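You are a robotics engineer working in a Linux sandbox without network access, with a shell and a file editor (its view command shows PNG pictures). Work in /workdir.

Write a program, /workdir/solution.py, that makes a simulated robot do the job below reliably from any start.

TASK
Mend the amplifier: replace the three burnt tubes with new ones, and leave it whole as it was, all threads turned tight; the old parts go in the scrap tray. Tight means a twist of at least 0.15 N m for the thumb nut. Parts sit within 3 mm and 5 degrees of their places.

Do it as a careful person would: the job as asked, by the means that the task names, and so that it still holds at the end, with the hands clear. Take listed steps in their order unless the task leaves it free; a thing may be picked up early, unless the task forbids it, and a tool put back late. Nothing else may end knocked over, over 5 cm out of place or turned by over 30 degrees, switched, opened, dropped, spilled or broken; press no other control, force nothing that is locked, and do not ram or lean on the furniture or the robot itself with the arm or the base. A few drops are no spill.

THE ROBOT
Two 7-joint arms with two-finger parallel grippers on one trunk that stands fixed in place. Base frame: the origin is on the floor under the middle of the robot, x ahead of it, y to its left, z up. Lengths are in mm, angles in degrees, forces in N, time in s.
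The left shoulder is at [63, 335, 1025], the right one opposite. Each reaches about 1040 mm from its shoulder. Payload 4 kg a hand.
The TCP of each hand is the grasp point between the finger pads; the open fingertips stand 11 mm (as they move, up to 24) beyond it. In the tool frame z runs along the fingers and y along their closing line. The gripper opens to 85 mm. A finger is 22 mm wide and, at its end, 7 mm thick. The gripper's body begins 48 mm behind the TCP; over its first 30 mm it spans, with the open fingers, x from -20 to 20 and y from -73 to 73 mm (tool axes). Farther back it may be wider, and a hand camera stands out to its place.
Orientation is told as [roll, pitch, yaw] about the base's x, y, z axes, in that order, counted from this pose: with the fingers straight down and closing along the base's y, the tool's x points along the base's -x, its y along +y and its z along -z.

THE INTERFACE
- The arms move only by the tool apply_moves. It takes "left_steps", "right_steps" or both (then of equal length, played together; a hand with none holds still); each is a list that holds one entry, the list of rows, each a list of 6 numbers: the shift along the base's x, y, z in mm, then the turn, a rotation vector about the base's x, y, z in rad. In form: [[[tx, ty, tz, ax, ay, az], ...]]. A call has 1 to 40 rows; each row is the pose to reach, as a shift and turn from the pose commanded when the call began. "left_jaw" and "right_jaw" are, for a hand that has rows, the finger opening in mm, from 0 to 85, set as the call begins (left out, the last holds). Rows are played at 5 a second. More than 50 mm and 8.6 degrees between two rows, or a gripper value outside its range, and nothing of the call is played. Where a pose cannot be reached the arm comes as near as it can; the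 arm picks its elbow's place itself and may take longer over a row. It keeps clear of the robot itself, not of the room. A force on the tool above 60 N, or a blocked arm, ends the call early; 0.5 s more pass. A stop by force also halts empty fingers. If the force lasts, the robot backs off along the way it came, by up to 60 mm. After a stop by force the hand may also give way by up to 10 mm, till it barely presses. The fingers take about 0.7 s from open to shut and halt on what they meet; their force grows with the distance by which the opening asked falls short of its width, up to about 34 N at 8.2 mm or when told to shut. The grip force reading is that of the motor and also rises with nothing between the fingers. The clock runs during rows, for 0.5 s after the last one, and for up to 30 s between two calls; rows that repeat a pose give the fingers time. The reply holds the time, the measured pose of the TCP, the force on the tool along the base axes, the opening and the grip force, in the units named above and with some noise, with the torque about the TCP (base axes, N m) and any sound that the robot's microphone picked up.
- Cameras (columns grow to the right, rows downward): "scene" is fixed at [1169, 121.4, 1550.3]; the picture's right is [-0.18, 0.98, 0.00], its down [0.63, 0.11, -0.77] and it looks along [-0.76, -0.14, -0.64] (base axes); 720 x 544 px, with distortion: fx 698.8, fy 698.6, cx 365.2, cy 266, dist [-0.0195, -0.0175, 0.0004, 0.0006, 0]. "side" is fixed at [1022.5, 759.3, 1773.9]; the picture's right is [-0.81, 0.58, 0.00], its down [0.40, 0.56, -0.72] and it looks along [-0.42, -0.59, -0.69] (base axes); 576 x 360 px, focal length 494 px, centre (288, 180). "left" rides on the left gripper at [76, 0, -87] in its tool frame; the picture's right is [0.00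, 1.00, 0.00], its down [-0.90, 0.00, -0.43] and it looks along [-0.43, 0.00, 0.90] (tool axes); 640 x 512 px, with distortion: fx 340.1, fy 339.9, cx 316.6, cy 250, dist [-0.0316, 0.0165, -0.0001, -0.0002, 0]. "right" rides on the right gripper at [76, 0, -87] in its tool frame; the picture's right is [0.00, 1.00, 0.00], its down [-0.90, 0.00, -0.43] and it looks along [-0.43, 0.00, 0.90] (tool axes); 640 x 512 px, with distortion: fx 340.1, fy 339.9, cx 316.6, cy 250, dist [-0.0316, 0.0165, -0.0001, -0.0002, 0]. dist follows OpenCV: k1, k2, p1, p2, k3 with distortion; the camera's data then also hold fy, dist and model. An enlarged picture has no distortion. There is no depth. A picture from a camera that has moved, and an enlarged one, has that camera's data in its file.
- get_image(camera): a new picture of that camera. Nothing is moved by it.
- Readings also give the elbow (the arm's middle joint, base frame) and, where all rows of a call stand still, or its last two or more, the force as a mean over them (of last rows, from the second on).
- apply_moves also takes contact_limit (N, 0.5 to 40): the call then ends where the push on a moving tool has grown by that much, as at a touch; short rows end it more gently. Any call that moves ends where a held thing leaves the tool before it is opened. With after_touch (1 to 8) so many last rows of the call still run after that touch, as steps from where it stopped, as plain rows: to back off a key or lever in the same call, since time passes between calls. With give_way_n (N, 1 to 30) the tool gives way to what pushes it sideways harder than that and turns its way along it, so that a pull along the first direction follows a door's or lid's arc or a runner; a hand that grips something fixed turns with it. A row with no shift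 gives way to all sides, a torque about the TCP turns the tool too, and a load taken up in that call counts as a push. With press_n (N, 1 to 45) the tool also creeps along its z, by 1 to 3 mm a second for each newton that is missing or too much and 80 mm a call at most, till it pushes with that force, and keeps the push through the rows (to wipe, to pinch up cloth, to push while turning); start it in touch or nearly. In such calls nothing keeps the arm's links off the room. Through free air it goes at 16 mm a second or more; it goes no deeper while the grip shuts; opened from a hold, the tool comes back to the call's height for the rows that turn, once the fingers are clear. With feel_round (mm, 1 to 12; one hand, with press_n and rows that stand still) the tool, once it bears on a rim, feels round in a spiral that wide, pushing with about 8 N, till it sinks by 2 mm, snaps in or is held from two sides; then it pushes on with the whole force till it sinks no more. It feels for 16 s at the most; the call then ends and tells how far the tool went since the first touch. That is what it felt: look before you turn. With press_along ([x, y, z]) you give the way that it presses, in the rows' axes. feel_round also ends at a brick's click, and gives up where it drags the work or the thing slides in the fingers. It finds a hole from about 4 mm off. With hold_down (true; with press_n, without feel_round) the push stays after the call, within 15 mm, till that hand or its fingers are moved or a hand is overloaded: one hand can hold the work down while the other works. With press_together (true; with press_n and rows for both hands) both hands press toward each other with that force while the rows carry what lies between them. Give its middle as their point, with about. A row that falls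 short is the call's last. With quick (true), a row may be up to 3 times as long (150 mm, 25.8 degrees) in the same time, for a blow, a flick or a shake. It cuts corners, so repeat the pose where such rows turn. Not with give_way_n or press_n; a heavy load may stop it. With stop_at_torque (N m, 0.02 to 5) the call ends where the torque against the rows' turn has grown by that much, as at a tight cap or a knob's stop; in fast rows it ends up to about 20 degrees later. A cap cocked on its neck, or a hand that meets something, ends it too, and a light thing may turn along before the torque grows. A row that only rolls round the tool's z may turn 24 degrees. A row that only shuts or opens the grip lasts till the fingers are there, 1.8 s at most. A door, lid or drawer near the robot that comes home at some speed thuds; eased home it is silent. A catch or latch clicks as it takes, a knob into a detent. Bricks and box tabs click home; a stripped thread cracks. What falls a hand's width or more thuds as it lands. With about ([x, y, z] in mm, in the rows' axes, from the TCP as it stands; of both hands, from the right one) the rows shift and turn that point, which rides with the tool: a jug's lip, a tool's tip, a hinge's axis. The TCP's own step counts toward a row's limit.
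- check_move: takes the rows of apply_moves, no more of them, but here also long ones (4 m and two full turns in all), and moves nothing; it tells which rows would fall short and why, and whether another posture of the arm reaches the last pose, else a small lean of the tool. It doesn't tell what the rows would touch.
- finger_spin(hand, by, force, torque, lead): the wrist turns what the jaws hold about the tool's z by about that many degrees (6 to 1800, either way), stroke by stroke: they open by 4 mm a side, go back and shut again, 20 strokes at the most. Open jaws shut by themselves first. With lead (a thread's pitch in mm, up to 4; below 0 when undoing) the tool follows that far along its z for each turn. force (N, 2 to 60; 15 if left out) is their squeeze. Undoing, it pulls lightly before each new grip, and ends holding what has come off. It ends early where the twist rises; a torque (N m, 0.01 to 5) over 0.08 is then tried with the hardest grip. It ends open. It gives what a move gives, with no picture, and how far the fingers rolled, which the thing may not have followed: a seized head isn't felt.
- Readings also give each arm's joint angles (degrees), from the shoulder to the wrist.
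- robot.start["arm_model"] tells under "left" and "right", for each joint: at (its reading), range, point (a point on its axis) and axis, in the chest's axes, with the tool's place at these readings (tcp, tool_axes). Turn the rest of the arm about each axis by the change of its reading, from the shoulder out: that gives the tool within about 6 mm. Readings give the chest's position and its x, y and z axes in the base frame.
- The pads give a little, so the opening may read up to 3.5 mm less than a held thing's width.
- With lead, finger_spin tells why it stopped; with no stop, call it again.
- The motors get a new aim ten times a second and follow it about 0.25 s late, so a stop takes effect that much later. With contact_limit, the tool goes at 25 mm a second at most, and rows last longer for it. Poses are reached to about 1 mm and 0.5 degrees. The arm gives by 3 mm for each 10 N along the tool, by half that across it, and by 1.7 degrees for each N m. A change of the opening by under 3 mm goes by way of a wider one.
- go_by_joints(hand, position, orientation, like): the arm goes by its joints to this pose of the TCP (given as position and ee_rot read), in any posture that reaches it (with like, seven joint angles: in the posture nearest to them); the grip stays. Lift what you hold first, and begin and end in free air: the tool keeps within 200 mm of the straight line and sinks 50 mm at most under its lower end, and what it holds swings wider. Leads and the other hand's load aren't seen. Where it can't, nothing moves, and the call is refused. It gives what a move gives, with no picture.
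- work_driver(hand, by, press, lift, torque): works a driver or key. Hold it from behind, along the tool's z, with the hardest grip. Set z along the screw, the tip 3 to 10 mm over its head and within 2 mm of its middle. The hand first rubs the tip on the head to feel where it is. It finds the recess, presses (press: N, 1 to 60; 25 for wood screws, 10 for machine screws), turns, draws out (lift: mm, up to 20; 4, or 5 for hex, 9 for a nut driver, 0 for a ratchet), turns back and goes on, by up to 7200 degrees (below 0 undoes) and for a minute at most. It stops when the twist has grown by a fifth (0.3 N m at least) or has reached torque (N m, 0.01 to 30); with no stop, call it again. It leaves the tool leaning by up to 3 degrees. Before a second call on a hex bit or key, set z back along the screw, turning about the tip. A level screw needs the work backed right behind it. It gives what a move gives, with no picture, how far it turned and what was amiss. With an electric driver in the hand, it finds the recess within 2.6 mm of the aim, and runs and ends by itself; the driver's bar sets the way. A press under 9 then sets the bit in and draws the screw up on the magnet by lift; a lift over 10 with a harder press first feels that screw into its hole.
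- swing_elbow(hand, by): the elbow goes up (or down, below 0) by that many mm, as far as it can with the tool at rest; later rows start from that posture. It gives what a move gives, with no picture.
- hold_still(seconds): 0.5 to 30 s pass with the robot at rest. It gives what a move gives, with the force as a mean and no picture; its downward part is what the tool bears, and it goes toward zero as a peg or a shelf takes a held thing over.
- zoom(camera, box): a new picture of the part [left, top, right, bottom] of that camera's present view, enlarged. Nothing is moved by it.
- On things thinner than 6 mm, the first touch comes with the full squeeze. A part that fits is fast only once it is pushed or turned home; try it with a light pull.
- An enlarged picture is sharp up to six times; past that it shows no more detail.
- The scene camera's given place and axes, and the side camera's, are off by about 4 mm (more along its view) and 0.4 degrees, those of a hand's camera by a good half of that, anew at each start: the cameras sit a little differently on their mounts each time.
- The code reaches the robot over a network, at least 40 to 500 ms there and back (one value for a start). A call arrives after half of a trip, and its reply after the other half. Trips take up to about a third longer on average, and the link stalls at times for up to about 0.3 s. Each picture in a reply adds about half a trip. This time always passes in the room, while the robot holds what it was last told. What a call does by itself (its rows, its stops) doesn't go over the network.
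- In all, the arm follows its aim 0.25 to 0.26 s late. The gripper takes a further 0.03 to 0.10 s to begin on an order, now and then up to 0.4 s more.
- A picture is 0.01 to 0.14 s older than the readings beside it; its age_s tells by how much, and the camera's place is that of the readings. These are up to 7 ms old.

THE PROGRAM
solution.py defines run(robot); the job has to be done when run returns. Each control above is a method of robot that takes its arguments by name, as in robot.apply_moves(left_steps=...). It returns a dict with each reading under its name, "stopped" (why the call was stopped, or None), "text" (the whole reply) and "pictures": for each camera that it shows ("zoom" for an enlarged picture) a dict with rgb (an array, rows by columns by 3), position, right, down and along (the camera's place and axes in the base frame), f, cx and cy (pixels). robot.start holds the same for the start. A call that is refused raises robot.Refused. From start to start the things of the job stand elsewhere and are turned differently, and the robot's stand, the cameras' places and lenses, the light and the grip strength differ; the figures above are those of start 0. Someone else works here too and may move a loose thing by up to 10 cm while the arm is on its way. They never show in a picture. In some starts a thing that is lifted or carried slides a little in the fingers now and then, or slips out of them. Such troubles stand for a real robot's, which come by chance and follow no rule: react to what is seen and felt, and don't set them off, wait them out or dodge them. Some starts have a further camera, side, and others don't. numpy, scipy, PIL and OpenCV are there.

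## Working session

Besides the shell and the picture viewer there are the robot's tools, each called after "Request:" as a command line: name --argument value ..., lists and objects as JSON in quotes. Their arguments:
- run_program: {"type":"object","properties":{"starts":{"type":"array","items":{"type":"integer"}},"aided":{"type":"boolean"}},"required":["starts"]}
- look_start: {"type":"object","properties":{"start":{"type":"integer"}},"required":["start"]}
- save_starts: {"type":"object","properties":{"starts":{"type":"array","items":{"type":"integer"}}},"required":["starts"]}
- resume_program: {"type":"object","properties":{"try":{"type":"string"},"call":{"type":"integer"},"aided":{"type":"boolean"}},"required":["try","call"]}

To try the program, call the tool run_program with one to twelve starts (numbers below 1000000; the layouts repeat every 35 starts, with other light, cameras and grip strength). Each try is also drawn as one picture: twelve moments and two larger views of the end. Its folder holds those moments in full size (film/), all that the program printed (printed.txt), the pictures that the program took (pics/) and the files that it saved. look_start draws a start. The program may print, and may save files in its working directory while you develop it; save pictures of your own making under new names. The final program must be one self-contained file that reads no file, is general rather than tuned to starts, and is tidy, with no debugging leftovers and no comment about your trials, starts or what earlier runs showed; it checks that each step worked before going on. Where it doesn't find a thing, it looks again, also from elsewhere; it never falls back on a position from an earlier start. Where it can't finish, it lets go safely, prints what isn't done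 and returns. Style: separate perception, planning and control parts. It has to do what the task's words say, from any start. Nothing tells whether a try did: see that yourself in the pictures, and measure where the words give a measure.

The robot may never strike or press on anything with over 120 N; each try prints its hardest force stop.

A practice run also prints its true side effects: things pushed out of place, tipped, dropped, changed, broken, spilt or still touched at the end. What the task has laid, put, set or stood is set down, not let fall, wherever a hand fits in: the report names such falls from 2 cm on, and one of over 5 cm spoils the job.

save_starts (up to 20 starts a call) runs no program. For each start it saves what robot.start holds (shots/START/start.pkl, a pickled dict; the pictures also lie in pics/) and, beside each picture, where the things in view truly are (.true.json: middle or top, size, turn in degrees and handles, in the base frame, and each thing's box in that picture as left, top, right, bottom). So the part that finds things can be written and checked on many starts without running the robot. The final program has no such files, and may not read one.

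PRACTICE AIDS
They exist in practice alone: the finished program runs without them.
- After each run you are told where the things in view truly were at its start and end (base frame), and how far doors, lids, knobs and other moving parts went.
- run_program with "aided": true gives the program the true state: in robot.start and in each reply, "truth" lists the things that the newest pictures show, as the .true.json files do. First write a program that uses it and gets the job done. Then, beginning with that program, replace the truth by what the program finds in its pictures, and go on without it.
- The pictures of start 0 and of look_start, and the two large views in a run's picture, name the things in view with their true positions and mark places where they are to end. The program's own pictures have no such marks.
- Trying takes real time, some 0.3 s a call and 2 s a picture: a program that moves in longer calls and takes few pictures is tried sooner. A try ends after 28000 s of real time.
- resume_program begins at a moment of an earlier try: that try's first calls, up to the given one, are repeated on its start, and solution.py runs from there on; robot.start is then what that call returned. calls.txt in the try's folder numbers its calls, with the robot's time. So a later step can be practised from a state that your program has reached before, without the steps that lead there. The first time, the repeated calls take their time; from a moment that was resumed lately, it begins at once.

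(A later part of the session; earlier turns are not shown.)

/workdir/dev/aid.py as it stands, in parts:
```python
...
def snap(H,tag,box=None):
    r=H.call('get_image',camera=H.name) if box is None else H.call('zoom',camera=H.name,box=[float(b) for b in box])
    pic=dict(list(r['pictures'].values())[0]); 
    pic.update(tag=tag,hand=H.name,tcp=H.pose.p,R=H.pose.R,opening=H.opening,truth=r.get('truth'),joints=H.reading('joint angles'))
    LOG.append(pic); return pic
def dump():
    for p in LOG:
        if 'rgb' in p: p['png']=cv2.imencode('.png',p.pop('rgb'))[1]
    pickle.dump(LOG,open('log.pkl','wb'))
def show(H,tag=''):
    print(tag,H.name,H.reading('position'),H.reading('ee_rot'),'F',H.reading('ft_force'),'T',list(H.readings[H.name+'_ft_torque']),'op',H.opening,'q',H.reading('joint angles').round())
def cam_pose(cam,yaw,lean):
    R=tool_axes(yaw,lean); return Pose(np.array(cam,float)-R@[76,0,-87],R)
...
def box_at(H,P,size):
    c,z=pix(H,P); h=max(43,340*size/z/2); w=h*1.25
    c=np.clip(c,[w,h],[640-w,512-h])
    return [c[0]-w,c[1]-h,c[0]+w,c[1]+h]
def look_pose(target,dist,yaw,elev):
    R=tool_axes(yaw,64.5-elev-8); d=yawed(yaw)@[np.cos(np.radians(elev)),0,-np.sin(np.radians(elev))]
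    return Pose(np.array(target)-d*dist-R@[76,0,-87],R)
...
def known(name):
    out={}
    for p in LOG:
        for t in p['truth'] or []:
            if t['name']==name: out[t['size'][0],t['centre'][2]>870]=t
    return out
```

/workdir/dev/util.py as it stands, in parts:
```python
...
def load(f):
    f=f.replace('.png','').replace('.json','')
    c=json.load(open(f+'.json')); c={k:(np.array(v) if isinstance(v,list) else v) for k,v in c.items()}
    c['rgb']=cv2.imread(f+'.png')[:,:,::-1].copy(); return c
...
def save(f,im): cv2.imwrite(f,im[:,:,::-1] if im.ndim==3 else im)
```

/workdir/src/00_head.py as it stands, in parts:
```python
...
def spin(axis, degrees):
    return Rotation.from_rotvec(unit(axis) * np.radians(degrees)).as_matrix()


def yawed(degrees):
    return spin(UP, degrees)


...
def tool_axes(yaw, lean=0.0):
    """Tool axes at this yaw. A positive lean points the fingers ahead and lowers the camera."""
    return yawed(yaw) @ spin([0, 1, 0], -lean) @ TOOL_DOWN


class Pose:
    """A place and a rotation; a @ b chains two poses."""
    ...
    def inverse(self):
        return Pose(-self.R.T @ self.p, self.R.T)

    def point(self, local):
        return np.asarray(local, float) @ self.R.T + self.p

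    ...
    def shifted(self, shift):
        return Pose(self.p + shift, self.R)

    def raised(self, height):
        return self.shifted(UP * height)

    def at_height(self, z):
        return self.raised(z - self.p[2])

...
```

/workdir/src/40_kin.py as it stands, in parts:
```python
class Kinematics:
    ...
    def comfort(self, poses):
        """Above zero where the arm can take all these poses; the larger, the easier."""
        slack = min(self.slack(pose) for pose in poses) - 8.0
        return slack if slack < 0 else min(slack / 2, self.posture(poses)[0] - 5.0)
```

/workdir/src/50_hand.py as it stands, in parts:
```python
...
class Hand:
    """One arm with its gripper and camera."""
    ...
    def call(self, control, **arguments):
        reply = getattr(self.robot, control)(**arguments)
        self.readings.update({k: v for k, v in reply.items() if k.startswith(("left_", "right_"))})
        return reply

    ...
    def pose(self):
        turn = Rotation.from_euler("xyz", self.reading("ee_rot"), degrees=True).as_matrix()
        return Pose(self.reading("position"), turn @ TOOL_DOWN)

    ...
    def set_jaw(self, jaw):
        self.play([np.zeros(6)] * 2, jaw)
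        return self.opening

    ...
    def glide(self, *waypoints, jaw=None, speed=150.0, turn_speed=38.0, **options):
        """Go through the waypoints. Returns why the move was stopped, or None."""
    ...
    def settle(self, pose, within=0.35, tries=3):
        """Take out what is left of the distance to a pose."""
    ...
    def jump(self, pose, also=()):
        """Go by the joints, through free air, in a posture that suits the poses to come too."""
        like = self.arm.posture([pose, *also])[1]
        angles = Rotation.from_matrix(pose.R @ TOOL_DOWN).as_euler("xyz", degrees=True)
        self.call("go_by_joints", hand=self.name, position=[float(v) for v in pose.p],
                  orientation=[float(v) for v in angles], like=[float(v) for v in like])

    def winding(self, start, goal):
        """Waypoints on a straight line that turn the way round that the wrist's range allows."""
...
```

```bash
cd /workdir; cat >> dev/util.py <<'E'
import pickle
def loadlog(d):
    L=pickle.load(open(d+'/log.pkl','rb'))
    for p in L:
        if 'png' in p: p['rgb']=cv2.imdecode(p.pop('png'),1)
    return L
def sheet(ims,out='/workdir/m.png',cols=4,w=480,labels=None):
    o=[]
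    for i,im in enumerate(ims):
        h=int(round(im.shape[0]*w/im.shape[1])); im=cv2.resize(np.ascontiguousarray(im),(w,h),interpolation=cv2.INTER_AREA if w<im.shape[1] else cv2.INTER_CUBIC)
        if im.ndim==2: im=np.dstack([im]*3)
        cv2.putText(im,str(labels[i] if labels else i),(2,12),0,0.45,(0,255,0),1); o.append(im)
    H=max(i.shape[0] for i in o); o=[np.pad(i,((0,H-i.shape[0]),(0,0),(0,0))) for i in o]
    while len(o)%cols: o.append(np.zeros_like(o[0]))
    save(out,np.vstack([np.hstack(o[i:i+cols]) for i in range(0,len(o),cols)]))
E
cd dev; python3 -c "
from util import *
np.set_printoptions(precision=2,suppress=True)
L=loadlog('../runs/009_start1')
sheet([p['rgb'] for p in L[:15]+[L[15],L[19],L[20],L[22]]],cols=5,w=400,labels=[p['tag'] for p in L[:15]+[L[15],L[19],L[20],L[22]]])
for p in L[:16]: print(p['hand'],p['R'].T@(p['position']-p['tcp']),(p['R'].T@p['along']*57.3),p['R'].T@p['right']*57.3)
"
```

```text
right [ 76.05   0.36 -87.27] [-24.74  -0.06  51.68] [-0.   57.3   0.06]
right [ 75.88   0.53 -87.56] [-24.69  -0.03  51.71] [-0.   57.3   0.03]
right [ 75.7    0.07 -87.41] [-24.78  -0.03  51.67] [-0.06 57.3   0.  ]
right [ 76.2   -0.19 -87.51] [-24.69   0.02  51.71] [-0.02 57.3  -0.03]
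right [ 75.91  -0.4  -87.43] [-24.65   0.05  51.73] [ 0.02 57.3  -0.05]
right [ 75.3    0.2  -87.32] [-24.59  -0.    51.75] [-0.04 57.3  -0.02]
left [ 76.1   -0.61 -86.51] [-24.7   -0.03  51.71] [ 0.05 57.3   0.06]
left [ 76.38  -1.25 -86.88] [-24.76  -0.16  51.68] [-0.06 57.3   0.14]
left [ 75.66  -0.28 -87.02] [-24.73  -0.08  51.69] [ 0.02 57.3   0.1 ]
left [ 75.5    0.07 -86.9 ] [-24.64   0.04  51.73] [-0.03 57.3  -0.06]
left [ 74.91  -0.16 -87.04] [-24.66   0.03  51.72] [ 0.   57.3  -0.04]
left [ 75.15  -0.01 -86.33] [-24.7    0.05  51.71] [-0.04 57.3  -0.08]
left [ 75.9   -0.05 -86.77] [-24.58  -0.01  51.76] [ 0.01 57.3   0.01]
left [ 76.2   -0.15 -86.7 ] [-24.59  -0.04  51.76] [-0.02 57.3   0.04]
left [ 76.03   0.06 -86.64] [-24.6   -0.08  51.75] [-0.06 57.3   0.05]
left [ 75.9    0.39 -86.94] [-24.61  -0.03  51.75] [-0.   57.3   0.03]
```

View /workdir/m.png

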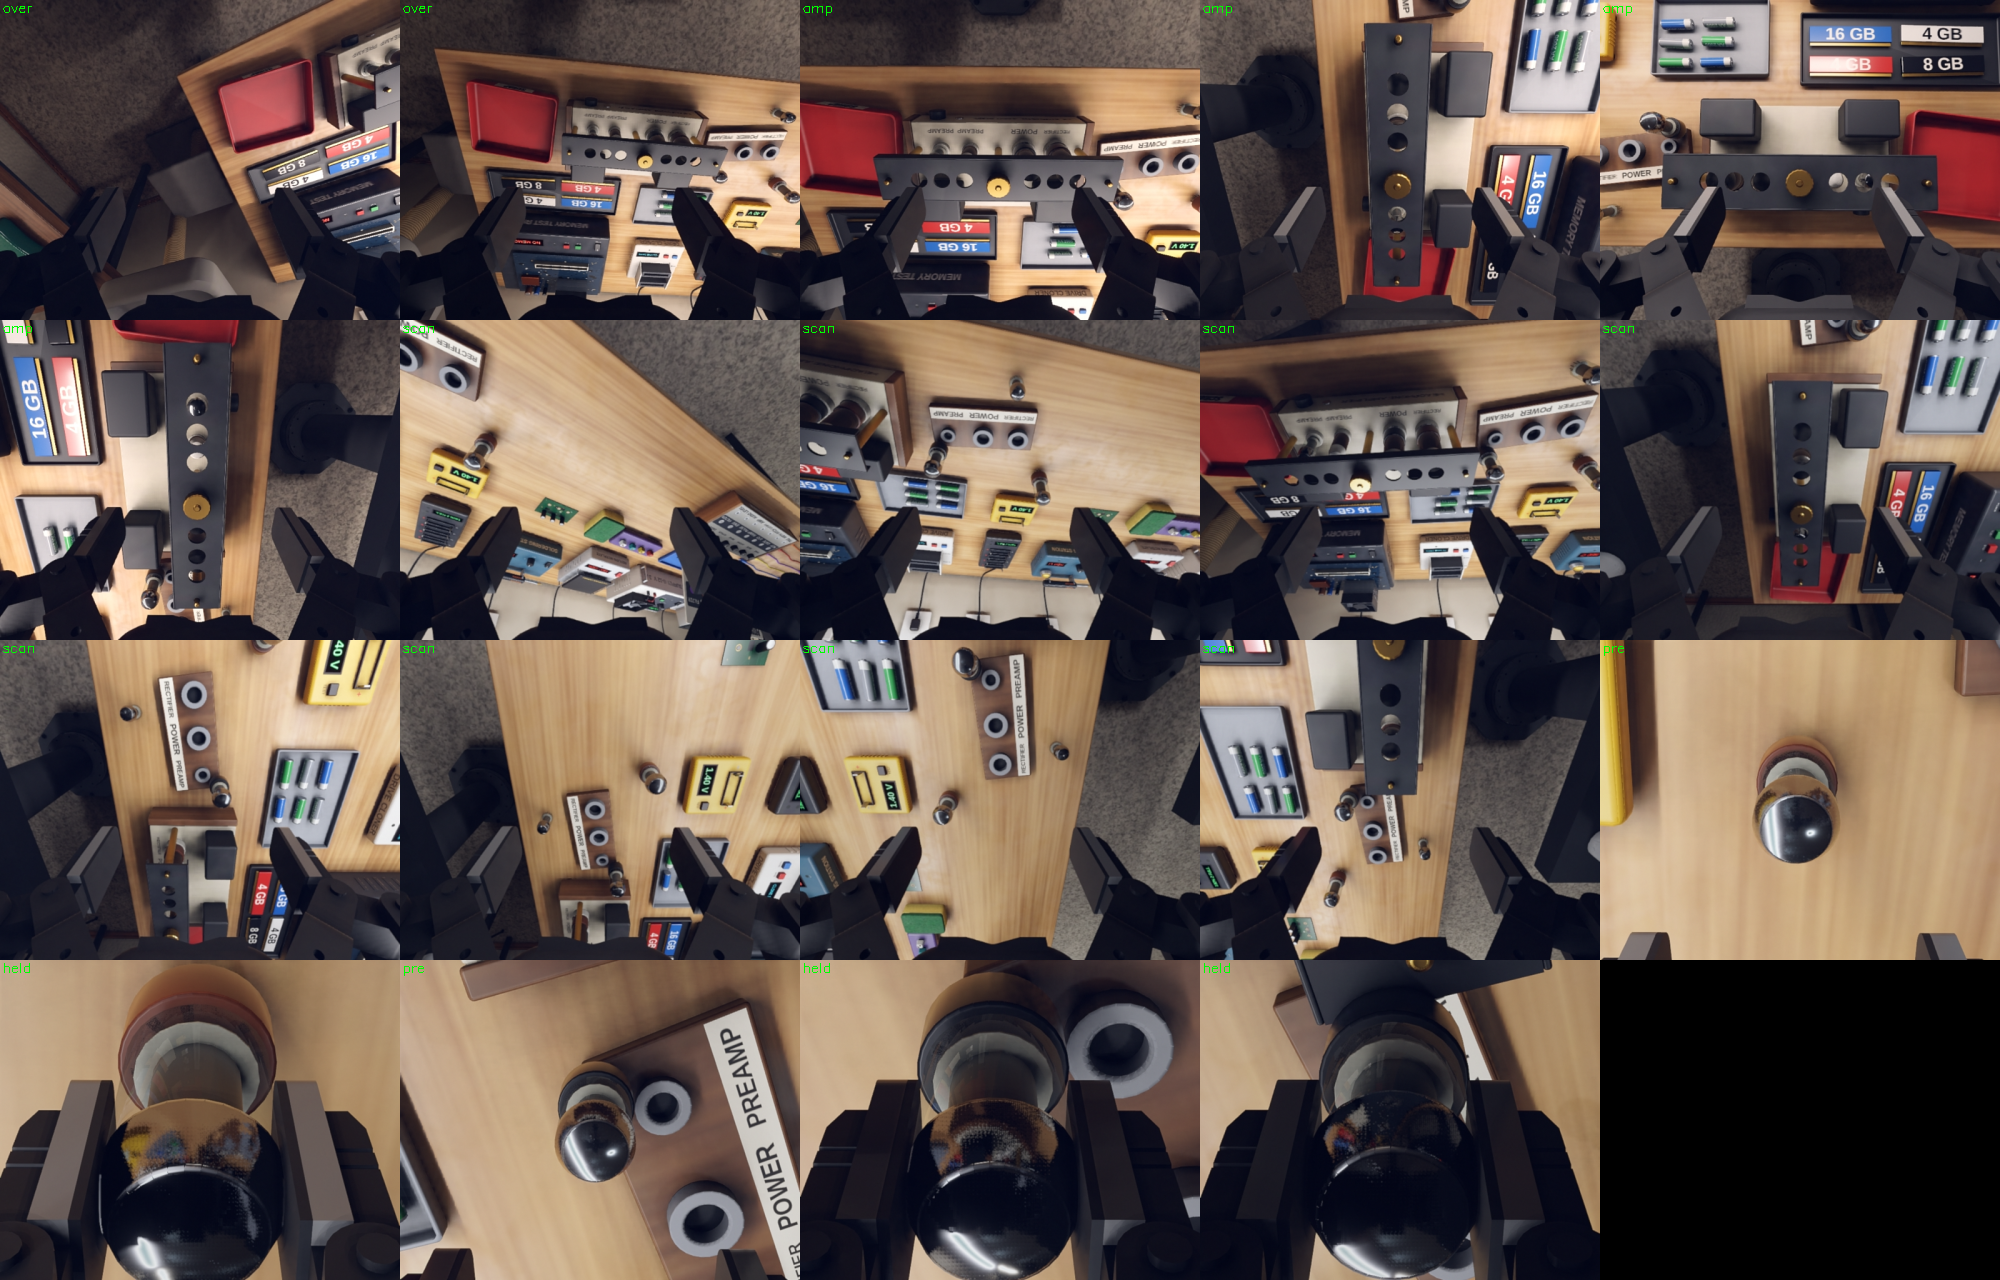

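```bash
cd /workdir; cat >> dev/aid.py <<'E'
def txt(r): return [l for l in r['text'].split('\n') if not l.startswith(('left','right','chest','time_s'))]
def tru(pic,*names):
    return [(t['name'],t['centre'],t['yaw'],t['tilt']) for t in pic['truth'] if t['name'] in names]
def grasp_at(point,R,depth):
    return Pose(np.array(point)-R[:,2]*depth,R)
def move(H,P,z=1010):
    a=H.pose; a=a.at_height(max(z,a.p[2])); b=P.at_height(max(z,P.p[2]))
    return H.glide(a,*H.winding(a,b),P)
E
cat > dev/c2.py <<'E'
def run(robot):
    rd=dict(robot.start); L=Hand(robot,'left',rd); R=Hand(robot,'right',rd)
    try:
        L.glide(L.pose.at_height(1170)); L.jump(Pose([350,450,1150],tool_axes(60)))
        R.glide(R.pose.at_height(1170))
        R.jump(cam_pose([400,-200,1230],-10,5)); snap(R,'over')
        print(robot.get_image(camera='right').keys())
        a=list(known('headphone amplifier').values())[0]
        A=Pose(np.r_[list(known('thumb nut').values())[0]['centre'][:2],800],yawed(a['yaw']+90)); ay=a['yaw']+90
        t=list(known('scrap tray').values())[0]; ty=t['yaw']+90;T=Pose(np.r_[t['centre'][:2],804],yawed(ty))
        P=Pose(A.point([0,0,170]),tool_axes(ay-150))
        R.jump(P.raised(40));R.set_jaw(45);snap(R,'nut',box_at(R,A.point([0,0,150]),70));R.glide(P,contact_limit=6);R.settle(P);show(R)
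        for i in range(3):
            r=R.call('finger_spin',hand='right',by=-1800,force=20,lead=-1.0);print(txt(r),r['time_s']);show(R)
            if r['stopped']: break
        R.glide(R.pose.raised(22),speed=40);snap(R,'nutheld',[250,270,390,382])
        P=Pose(T.point([48,0,26]),tool_axes(ty-180))
        move(R,P.raised(12),995);snap(R,'nutheld',[250,270,390,382]);print(R.glide(P.raised(-5),contact_limit=3));show(R,'nut down')
        R.set_jaw(40);R.glide(R.pose.raised(60));print(tru(snap(R,'nutdown'),'thumb nut'))
        G=grasp_at(A.point([0,0,138]),tool_axes(ay-90,-15),10)
        move(R,G.raised(50));R.set_jaw(70);snap(R,'guard');R.glide(G,contact_limit=6);R.settle(G);R.set_jaw(0);show(R,'guard');snap(R,'guardheld')
        print(R.glide(G.raised(42),contact_limit=6));G2=G.shifted(A.R@[75,0,0])
        print(R.glide(G.raised(42).shifted(A.R@[45,0,0]),G2.raised(-10),contact_limit=6));print(tru(snap(R,'guardheld'),'tube guard'))
        R.settle(G2.raised(-20));print(R.glide(G2.raised(-60),contact_limit=3));show(R,'guard down');R.set_jaw(70);R.glide(R.pose.raised(70));print(tru(snap(R,'guarddown'),'tube guard'))
        for u,top,lane,tilt in [(82,131,45,55),(36,127,-45,55),(-40,105,0,50)]:
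            G=grasp_at(A.point([0,u,top-16]),tool_axes(ay+90,12),11)
            R.set_jaw(44);move(R,G.raised(40),990);snap(R,'burnt');print(R.glide(G,contact_limit=6));R.settle(G);R.set_jaw(0);show(R,'tube');snap(R,'burntheld',[226,205,406,349])
            held=G.inverse()@Pose(A.point([0,u,52.5]))
            R.glide(G.raised(20),speed=20);show(R,'pulled')
            R.glide(G.raised(20).shifted(A.R@[-70,0,0]),speed=80)
            D=Pose(T.point([15,lane,9]),yawed(ty+180)@spin([0,1,0],tilt)@yawed(-(ay+90)))@held.inverse()
            print('comfort',R.arm.comfort([D]))
            move(R,D.raised(30),950);snap(R,'burntheld',[226,205,406,349]);print(R.glide(D.raised(-8),contact_limit=3));show(R,'laid');print(R.pose.p-D.p)
            R.set_jaw(40);R.glide(R.pose.raised(80));print(tru(snap(R,'tray'),'burnt tube','thumb nut'))
        R.set_jaw(85)
        for y,e,d in [(ay,80,200),(ay,45,200)]:
            move(R,look_pose(A.point([0,20,60]),d,y,e));snap(R,'sockets')
            for u in(-40,59): snap(R,'socket',box_at(R,A.point([0,u,60]),70))
        R.glide(R.pose.raised(60));R.jump(Pose([380,-420,1130],tool_axes(-60)))
    finally: dump()
E
cat src/00_head.py src/40_kin.py src/50_hand.py dev/aid.py dev/c2.py > solution.py
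```

```text
(no output)
```

Request:
run_program --starts '[1,4,9]' --aided true

```text
start 1: the program ran to its end; ended at 362 s after 108 calls; force stops 0; side effects: none; picture: runs/010_start1/film.png
truly, at the start (base frame, mm): headphone amplifier middle [588.0, -15.0, 880.0], turned -90.0 degrees; tube guard middle [564.0, -14.0, 938.0], turned -90.0 degrees; tube middle [681.0, 365.0, 839.0], turned 74.0 degrees; tube middle [634.0, 171.0, 851.0], turned -58.0 degrees; tube middle [509.0, 277.0, 826.0], turned -104.0 degrees; tube middle [564.0, -96.0, 879.0], turned -90.0 degrees; thumb nut middle [564.0, -14.0, 951.0], turned -90.0 degrees; burnt tube middle [565.0, 68.0, 892.0], turned -90.0 degrees; burnt tube middle [565.0, 22.0, 890.0], turned -90.0 degrees; burnt tube middle [564.0, -54.0, 879.0], turned -90.0 degrees; tamp scrap top [581.0, -261.0, 804.0], turned -97.0 degrees; tube holder middle [592.0, 241.0, 813.0], turned -83.0 degrees; scrap tray middle [581.0, -261.0, 815.0], turned -97.0 degrees; rechargeable battery middle [746.0, 118.0, 811.0], turned -89.0 degrees; rechargeable battery middle [746.0, 184.0, 811.0], turned -90.0 degrees
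truly, at the end (base frame, mm): headphone amplifier middle [588.0, -15.0, 880.0], turned -90.0 degrees; tube guard middle [640.0, -13.0, 898.0], turned -90.0 degrees; tube middle [681.0, 365.0, 839.0], turned 74.0 degrees; tube middle [634.0, 171.0, 851.0], turned -58.0 degrees; tube middle [509.0, 277.0, 826.0], turned -104.0 degrees; tube middle [589.0, -120.0, 863.0], turned -139.0 degrees; thumb nut middle [628.0, -267.0, 811.0], turned 59.0 degrees; burnt tube middle [543.0, -209.0, 831.0], turned -31.0 degrees; burnt tube middle [553.0, -314.0, 819.0], turned -101.0 degrees; burnt tube middle [569.0, -253.0, 815.0], turned 83.0 degrees; tamp scrap top [581.0, -261.0, 804.0], turned -97.0 degrees; scrap tray middle [581.0, -261.0, 815.0], turned -97.0 degrees
truly, parts that move: test rig power switch turns from 0 (shut) to 24 (open) degrees: -0 at the start, -0 to -0 on the way, -0 at the end
  65.5 926.2] [ -0.1 -11.6  90.1] F [ 1.   0.6 -0.6] T [-0.02, -0.07, 0.0] op 29.0 q [  40.   46.   15.   61.  -22.   69. -113.]
pulled right [562.8  65.  946.2] [  0.3 -11.9  90. ] F [ 0.3  0.1 -0.4] T [0.0, 0.04, 0.01] op 29.0 q [  40.   45.   15.   59.  -22.   72. -114.]
comfort 8.115071067496558
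stopped in row 2 (right hand): the force on the tool changed by as much as was asked; the commanded pose now lies on the row's line, as far along as the tool got
laid right [ 543.2 -211.3  872.4] [ -0.1  43.  173.2] F [-0.3 -0.4  0.5] T [-0.04, -0.02, 0.03] op 27.9 q [ 71.  43.  64. 133.  43. -22. -81.]
[ 0.1 -0.3 15.5]
[('thumb nut', [628.0, -267.0, 811.0], 59.0, 0), ('burnt tube', [543.0, -209.0, 831.0], -31.0, 62), ('burnt tube', [564.0, 21.0, 890.0], -90.0, 0), ('burnt tube', [565.0, -55.0, 878.0], -89.0, 0)]
None
tube right [564.4  20.  922. ] [ -0.1 -12.3  89.8] F [ 1.3  1.  -0.1] T [-0.02, -0.03, -0.01] op 26.8 q [  39.   43.   18.   69.  -26.   66. -106.]
pulled right [563.7  20.1 941.4] [  0.  -12.3  89.8] F [-0.3  0.2  0. ] T [0.0, -0.01, 0.0] op 26.8 q [  39.   42.   19.   67.  -25.   69. -107.]
comfort 1.2250798254230233
stopped in row 4 (right hand): the force on the tool changed by as much as was asked; the commanded pose now lies on the row's line, as far along as the tool got
laid right [ 536.7 -301.4  851. ] [ -0.2  43.4 172.8] F [ 0.3 -0.6  0.6] T [-0.01, -0.1, -0.03] op 26.8 q [ 50.  41.  55. 140.  30. -36. -55.]
[ 1.3 -0.7 -3.6]
[('thumb nut', [628.0, -267.0, 811.0], 59.0, 0), ('burnt tube', [543.0, -209.0, 831.0], -31.0, 62), ('burnt tube', [554.0, -304.0, 819.0], -132.0, 92), ('burnt tube', [565.0, -55.0, 878.0], -89.0, 0)]
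None
tube right [564.4 -56.8 899.4] [  0.2 -11.8  90.1] F [-0.1 -0.3  0.5] T [-0.01, 0.03, 0.03] op 20.5 q [ 36.  41.  24.  79. -31.  63. -93.]
pulled right [564.6 -55.8 920. ] [  0.2 -11.8  90.1] F [ 0.3 -0.2 -0.2] T [0.02, 0.01, 0.0] op 20.5 q [ 36.  40.  25.  77. -30.  66. -95.]
comfort 11.347471686647253
stopped in row 4 (right hand): the force on the tool changed by as much as was asked; the commanded pose now lies on the row's line, as far along as the tool got
laid right [ 561.8 -259.7  840.2] [ -0.1  38.  173. ] F [0.1 0.3 1.2] T [0.03, -0.09, -0.01] op 20.5 q [ 43.  36.  37. 130.  19. -17. -46.]
[ 0.4 -1.1 -4.9]
[('thumb nut', [628.0, -267.0, 811.0], 59.0, 0), ('burnt tube', [543.0, -209.0, 831.0], -31.0, 62), ('burnt tube', [553.0, -314.0, 819.0], -101.0, 92), ('burnt tube', [569.0, -253.0, 815.0], 83.0, 90)]

start 4: the program ran to its end; ended at 416 s after 108 calls; force stops 0; side effects: none; picture: runs/010_start4/film.png
truly, at the start (base frame, mm): headphone amplifier middle [588.0, -86.0, 880.0], turned -85.0 degrees; tube guard middle [564.0, -88.0, 938.0], turned -85.0 degrees; tube middle [578.0, 308.0, 839.0], turned 52.0 degrees; tube middle [511.0, 177.0, 837.0], turned 150.0 degrees; tube middle [741.0, 108.0, 826.0], turned 178.0 degrees; tube middle [571.0, -170.0, 879.0], turned -85.0 degrees; thumb nut middle [564.0, -88.0, 951.0], turned -85.0 degrees; burnt tube middle [556.0, -7.0, 892.0], turned -85.0 degrees; burnt tube middle [560.0, -53.0, 890.0], turned -85.0 degrees; burnt tube middle [567.0, -128.0, 879.0], turned -85.0 degrees; tamp scrap top [568.0, -362.0, 804.0], turned -81.0 degrees; tube holder middle [615.0, 183.0, 813.0], turned -91.0 degrees; scrap tray middle [568.0, -362.0, 815.0], turned -81.0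 degrees; rechargeable battery middle [752.0, 41.0, 811.0], turned -110.0 degrees
truly, at the end (base frame, mm): headphone amplifier middle [588.0, -86.0, 880.0], turned -85.0 degrees; tube guard middle [638.0, -81.0, 898.0], turned -85.0 degrees; tube middle [578.0, 308.0, 839.0], turned 52.0 degrees; tube middle [511.0, 177.0, 837.0], turned 150.0 degrees; tube middle [741.0, 108.0, 826.0], turned 178.0 degrees; tube middle [571.0, -170.0, 879.0], turned -85.0 degrees; thumb nut middle [614.0, -354.0, 811.0], turned 81.0 degrees; burnt tube middle [535.0, -302.0, 819.0], turned 102.0 degrees; burnt tube middle [557.0, -417.0, 819.0], turned -88.0 degrees; burnt tube middle [555.0, -357.0, 815.0], turned 99.0 degrees; tamp scrap top [569.0, -362.0, 804.0], turned -81.0 degrees; scrap tray middle [569.0, -362.0, 815.0], turned -81.0 degrees
  95. ] F [-1.1 -1.3  1. ] T [0.01, 0.07, -0.01] op 28.4 q [  34.   41.   13.   72.  -22.   66. -100.]
pulled right [557.   -8.8 945.8] [  0.1 -12.   95. ] F [-0.1  1.4  0.1] T [0.01, 0.03, 0.02] op 28.4 q [  34.   40.   14.   70.  -22.   69. -101.]
comfort -2.3940787183755106
stopped in row 4 (right hand): the force on the tool changed by as much as was asked; the commanded pose now lies on the row's line, as far along as the tool got
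laid right [ 518.1 -324.1  855.2] [   0.1   43.1 -171. ] F [0.3 0.4 1.5] T [0.01, -0.07, -0.01] op 28.4 q [-25.  32. -24. 142.  -1. -34.  19.]
[ 0.3  0.3 -1.7]
[('thumb nut', [614.0, -354.0, 811.0], 81.0, 0), ('burnt tube', [539.0, -321.0, 820.0], 171.0, 92), ('burnt tube', [560.0, -53.0, 890.0], -85.0, 0), ('burnt tube', [567.0, -128.0, 879.0], -85.0, 0)]
None
tube right [560.5 -54.3 921.7] [ -0.1 -11.4  94.9] F [-0.6  0.6  0.9] T [-0.02, -0.02, 0.01] op 26.9 q [  15.   40.  -14.   75.   -2.   62. -110.]
pulled right [561.7 -54.  941.9] [  0.  -12.1  94.9] F [ 0.2  0.3 -0.3] T [0.0, 0.03, 0.01] op 26.9 q [  14.   39.  -16.   73.   -2.   65. -110.]
comfort 4.632636130549031
stopped in row 4 (right hand): the force on the tool changed by as much as was asked; the commanded pose now lies on the row's line, as far along as the tool got
laid right [ 535.5 -412.7  852.6] [   0.1   42.8 -170.7] F [-0.6  0.1  0.4] T [0.03, -0.04, 0.03] op 26.9 q [-45.  35. -28. 134.  19. -23.  16.]
[ 0.4  0.1 -2. ]
[('thumb nut', [614.0, -354.0, 811.0], 81.0, 0), ('burnt tube', [539.0, -321.0, 820.0], 171.0, 92), ('burnt tube', [555.0, -405.0, 819.0], 105.0, 92), ('burnt tube', [567.0, -128.0, 879.0], -85.0, 0)]
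None
tube right [ 567.4 -131.   899.9] [  0.  -11.9  94.8] F [-1.5 -0.3  0.5] T [-0.02, 0.05, 0.01] op 20.9 q [   0.   40.  -25.   81.    5.   58. -108.]
pulled right [ 568.5 -130.   919.5] [  0.2 -12.2  95.1] F [0.3 0.6 0.1] T [-0.03, 0.04, -0.02] op 20.9 q [   0.   40.  -25.   79.    5.   61. -107.]
comfort 7.27760786638359
stopped in row 4 (right hand): the force on the tool changed by as much as was asked; the commanded pose now lies on the row's line, as far along as the tool got
laid right [ 549.7 -365.5  840.7] [   0.   38. -171.] F [ 0.8 -0.2  0.1] T [-0.01, -0.01, -0.01] op 20.9 q [-19.  32.  -9. 132.  26. -20.  -5.]
[ 1.2 -0.4 -4.4]
[('thumb nut', [614.0, -354.0, 811.0], 81.0, 0), ('burnt tube', [535.0, -302.0, 819.0], 102.0, 92), ('burnt tube', [557.0, -417.0, 819.0], -88.0, 92), ('burnt tube', [555.0, -357.0, 815.0], 99.0, 90)]

start 9: the program ran to its end; ended at 362 s after 105 calls; force stops 0; side effects: none; picture: runs/010_start9/film.png
truly, at the start (base frame, mm): headphone amplifier middle [648.0, -86.0, 880.0], turned -95.0 degrees; tube guard middle [624.0, -83.0, 938.0], turned -95.0 degrees; tube middle [552.0, 116.0, 839.0], turned 54.0 degrees; tube middle [686.0, 126.0, 851.0], turned 73.0 degrees; tube middle [587.0, 113.0, 811.0], turned -25.0 degrees; tube middle [617.0, -165.0, 879.0], turned -95.0 degrees; thumb nut middle [624.0, -83.0, 951.0], turned -95.0 degrees; burnt tube middle [631.0, -2.0, 892.0], turned -95.0 degrees; burnt tube middle [627.0, -48.0, 890.0], turned -95.0 degrees; burnt tube middle [620.0, -123.0, 879.0], turned -95.0 degrees; tamp scrap top [614.0, -354.0, 804.0], turned -78.0 degrees; tube holder middle [649.0, 162.0, 813.0], turned -76.0 degrees; scrap tray middle [614.0, -354.0,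 815.0], turned -78.0 degrees
truly, at the end (base frame, mm): headphone amplifier middle [648.0, -86.0, 880.0], turned -95.0 degrees; tube guard middle [699.0, -90.0, 898.0], turned -95.0 degrees; tube middle [552.0, 116.0, 839.0], turned 54.0 degrees; tube middle [686.0, 126.0, 851.0], turned 73.0 degrees; tube middle [587.0, 113.0, 811.0], turned -25.0 degrees; tube middle [617.0, -165.0, 879.0], turned -95.0 degrees; thumb nut middle [662.0, -344.0, 811.0], turned 83.0 degrees; burnt tube middle [579.0, -306.0, 820.0], turned 103.0 degrees; burnt tube middle [606.0, -414.0, 819.0], turned -78.0 degrees; burnt tube middle [604.0, -363.0, 815.0], turned -78.0 degrees; tamp scrap top [615.0, -354.0, 804.0], turned -78.0 degrees; scrap tray middle [615.0, -354.0, 815.0], turned -78.0 degrees
0.0, 0.02] op 52.0 q [  8.  57. -20.  44.   3.  75.  67.]
[('tube guard', [699.0, -90.0, 898.0], -95.0, 10)]
None
tube right [630.8  -3.9 925.7] [  0.2 -11.9  84.9] F [-0.3  0.2  0.7] T [0.0, -0.03, 0.0] op 28.7 q [  30.   49.   13.   54.  -21.   73. -112.]
pulled right [631.4  -3.4 945.5] [  0.1 -12.4  84.9] F [0.4 0.  0.2] T [-0.02, -0.02, -0.03] op 28.7 q [  30.   48.   13.   53.  -21.   75. -112.]
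comfort 5.947214638208436
stopped in row 4 (right hand): the force on the tool changed by as much as was asked; the commanded pose now lies on the row's line, as far along as the tool got
laid right [ 563.  -319.4  854.5] [   0.7   43.2 -167.5] F [ 0.3 -0.3  1.3] T [-0.02, -0.05, 0.0] op 28.7 q [-22.  34. -22. 134.   4. -27.  16.]
[ 1.1 -0.3 -2.4]
[('thumb nut', [662.0, -344.0, 811.0], 83.0, 0), ('burnt tube', [579.0, -306.0, 820.0], 103.0, 92), ('burnt tube', [627.0, -48.0, 890.0], -95.0, 0), ('burnt tube', [620.0, -123.0, 879.0], -95.0, 0)]
None
tube right [626.7 -49.5 922.1] [  0.1 -12.   84.9] F [-1.9  0.   0.9] T [0.03, 0.01, 0.0] op 26.8 q [  21.   46.    1.   61.  -12.   68. -112.]
pulled right [627.2 -50.1 941.4] [  0.1 -12.   84.9] F [-0.1 -0.5 -0.1] T [0.03, 0.0, -0.01] op 26.8 q [  21.   45.    1.   59.  -12.   71. -112.]
comfort 13.493911983880821
stopped in row 4 (right hand): the force on the tool changed by as much as was asked; the commanded pose now lies on the row's line, as far along as the tool got
laid right [ 584.1 -405.   851.7] [   0.3   43.4 -167.7] F [0.4 0.6 0.6] T [0.04, -0.1, -0.01] op 26.8 q [-45.  39. -33. 126.  12. -18.  24.]
[ 0.3  1.4 -2.9]
[('thumb nut', [662.0, -344.0, 811.0], 83.0, 0), ('burnt tube', [579.0, -306.0, 820.0], 103.0, 92), ('burnt tube', [606.0, -414.0, 818.0], -78.0, 92), ('burnt tube', [620.0, -123.0, 879.0], -95.0, 0)]
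None
tube right [ 620.5 -125.   899.5] [  0.4 -12.   84.9] F [-3.4  0.4  1.1] T [-0.02, 0.07, 0.03] op 20.9 q [  10.   44.   -9.   71.   -6.   62. -108.]
pulled right [ 620.6 -125.   919.5] [ -0.2 -12.   85. ] F [ 0.  -0.4 -0.5] T [0.04, -0.03, -0.03] op 20.9 q [  10.   42.   -8.   70.   -6.   64. -108.]
comfort 16.589566438481683
None
laid right [ 595.4 -358.3  839.1] [  -0.3   38.3 -167.8] F [-1.4  0.2  2.5] T [0.0, -0.09, 0.03] op 20.9 q [-25.  36. -19. 123.  22. -14.   3.]
[ 0.7 -0.2 -6. ]
[('thumb nut', [662.0, -344.0, 811.0], 83.0, 0), ('burnt tube', [579.0, -306.0, 820.0], 103.0, 92), ('burnt tube', [606.0, -414.0, 819.0], -78.0, 92), ('burnt tube', [604.0, -363.0, 815.0], -78.0, 90)]
```

```bash
cd /workdir; cut -c1-260 runs/010_start4/printed.txt | head -22; cd dev;  python3 -c "
from util import *
L=loadlog('../runs/010_start4')
L=[L[i] for i in (2,4,7,8,10,12,-7,-6,-5,-4,-2,-1)]
sheet([p['rgb'] for p in L],cols=4,w=480,labels=[p['tag'] for p in L])"
```

```text
dict_keys(['stopped', 'text', 'taken', 'truth', 'pictures'])
 right [564.  -88.3 970.3] [   0.3    0.2 -144.6] F [ 0.5 -0.2  0.1] T [0.03, 0.01, 0.01] op 45.1 q [ 12.  40. -28.  67.  18.  77.  -3.]
['fingers rolled: -900.0', 'strokes: 6'] 107.4
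 right [563.3 -88.5 972.8] [-0.6 -0.6 34.5] F [ 0.1 -0.3 -0.2] T [0.02, -0.01, 0.03] op 35.3 q [  2.  46. -52.  67.  36.  82. 165.]
['fingers rolled: -720.0', 'strokes: 5'] 175.3
 right [563.5 -88.3 975.8] [ 0.  -0.8 34.3] F [-0.4  0.1  0. ] T [0.04, -0.01, 0.0] op 36.1 q [  3.  45. -49.  67.  33.  81. 167.]
['fingers rolled: -540.0', 'strokes: 4', 'stopped: it has come off its thread and is still held'] 225.2
 right [562.9 -88.4 983.2] [ 0.5 -0.4 34.3] F [ 0.4 -0.4 -0.6] T [0.01, 0.0, 0.01] op 22.8 q [  3.  44. -48.  65.  32.  82. 168.]
stopped in row 2 (right hand): the force on the tool changed by as much as was asked; the commanded pose now lies on the row's line, as far along as the tool got
nut down right [ 614.2 -354.   832.4] [   0.2    0.1 -171. ] F [-0.4  0.5  0.8] T [0.0, -0.01, 0.02] op 22.8 q [-3. 45. -1. 80.  1. 55. 11.]
[('thumb nut', [614.0, -354.0, 811.0], 81.0, 0)]
guard right [564.4 -91.  947.8] [  0.  15. -85.] F [0.6 0.9 0.8] T [0.12, 0.01, 0.0] op 52.1 q [  2.  39. -27.  76.   3.  64.  70.]
None
None
[('tube guard', [639.0, -82.0, 928.0], -85.0, 1)]
stopped in row 2 (right hand): the force on the tool changed by as much as was asked; the commanded pose now lies on the row's line, as far along as the tool got
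guard down right [638.3 -83.6 912.2] [ -0.1  15.  -85. ] F [ 0.1 -0.2 -0.3] T [0.08, 0.05, -0.02] op 52.1 q [  5.  50. -25.  60.   5.  69.  72.]
[('tube guard', [638.0, -81.0, 898.0], -85.0, 10)]
None
tube right [557.2  -8.8 926.1] [  0.1 -12.   95. ] F [-1.1 -1.3  1. ] T [0.01, 0.07, -0.01] op 28.4 q [  34.   41.   13.   72.  -22.   66. -100.]
pulled right [557.   -8.8 945.8] [  0.1 -12.   95. ] F [-0.1  1.4  0.1] T [0.01, 0.03, 0.02] op 28.4 q [  34.   40.   14.   70.  -22.   69. -101.]
comfort -2.3940787183755106
```

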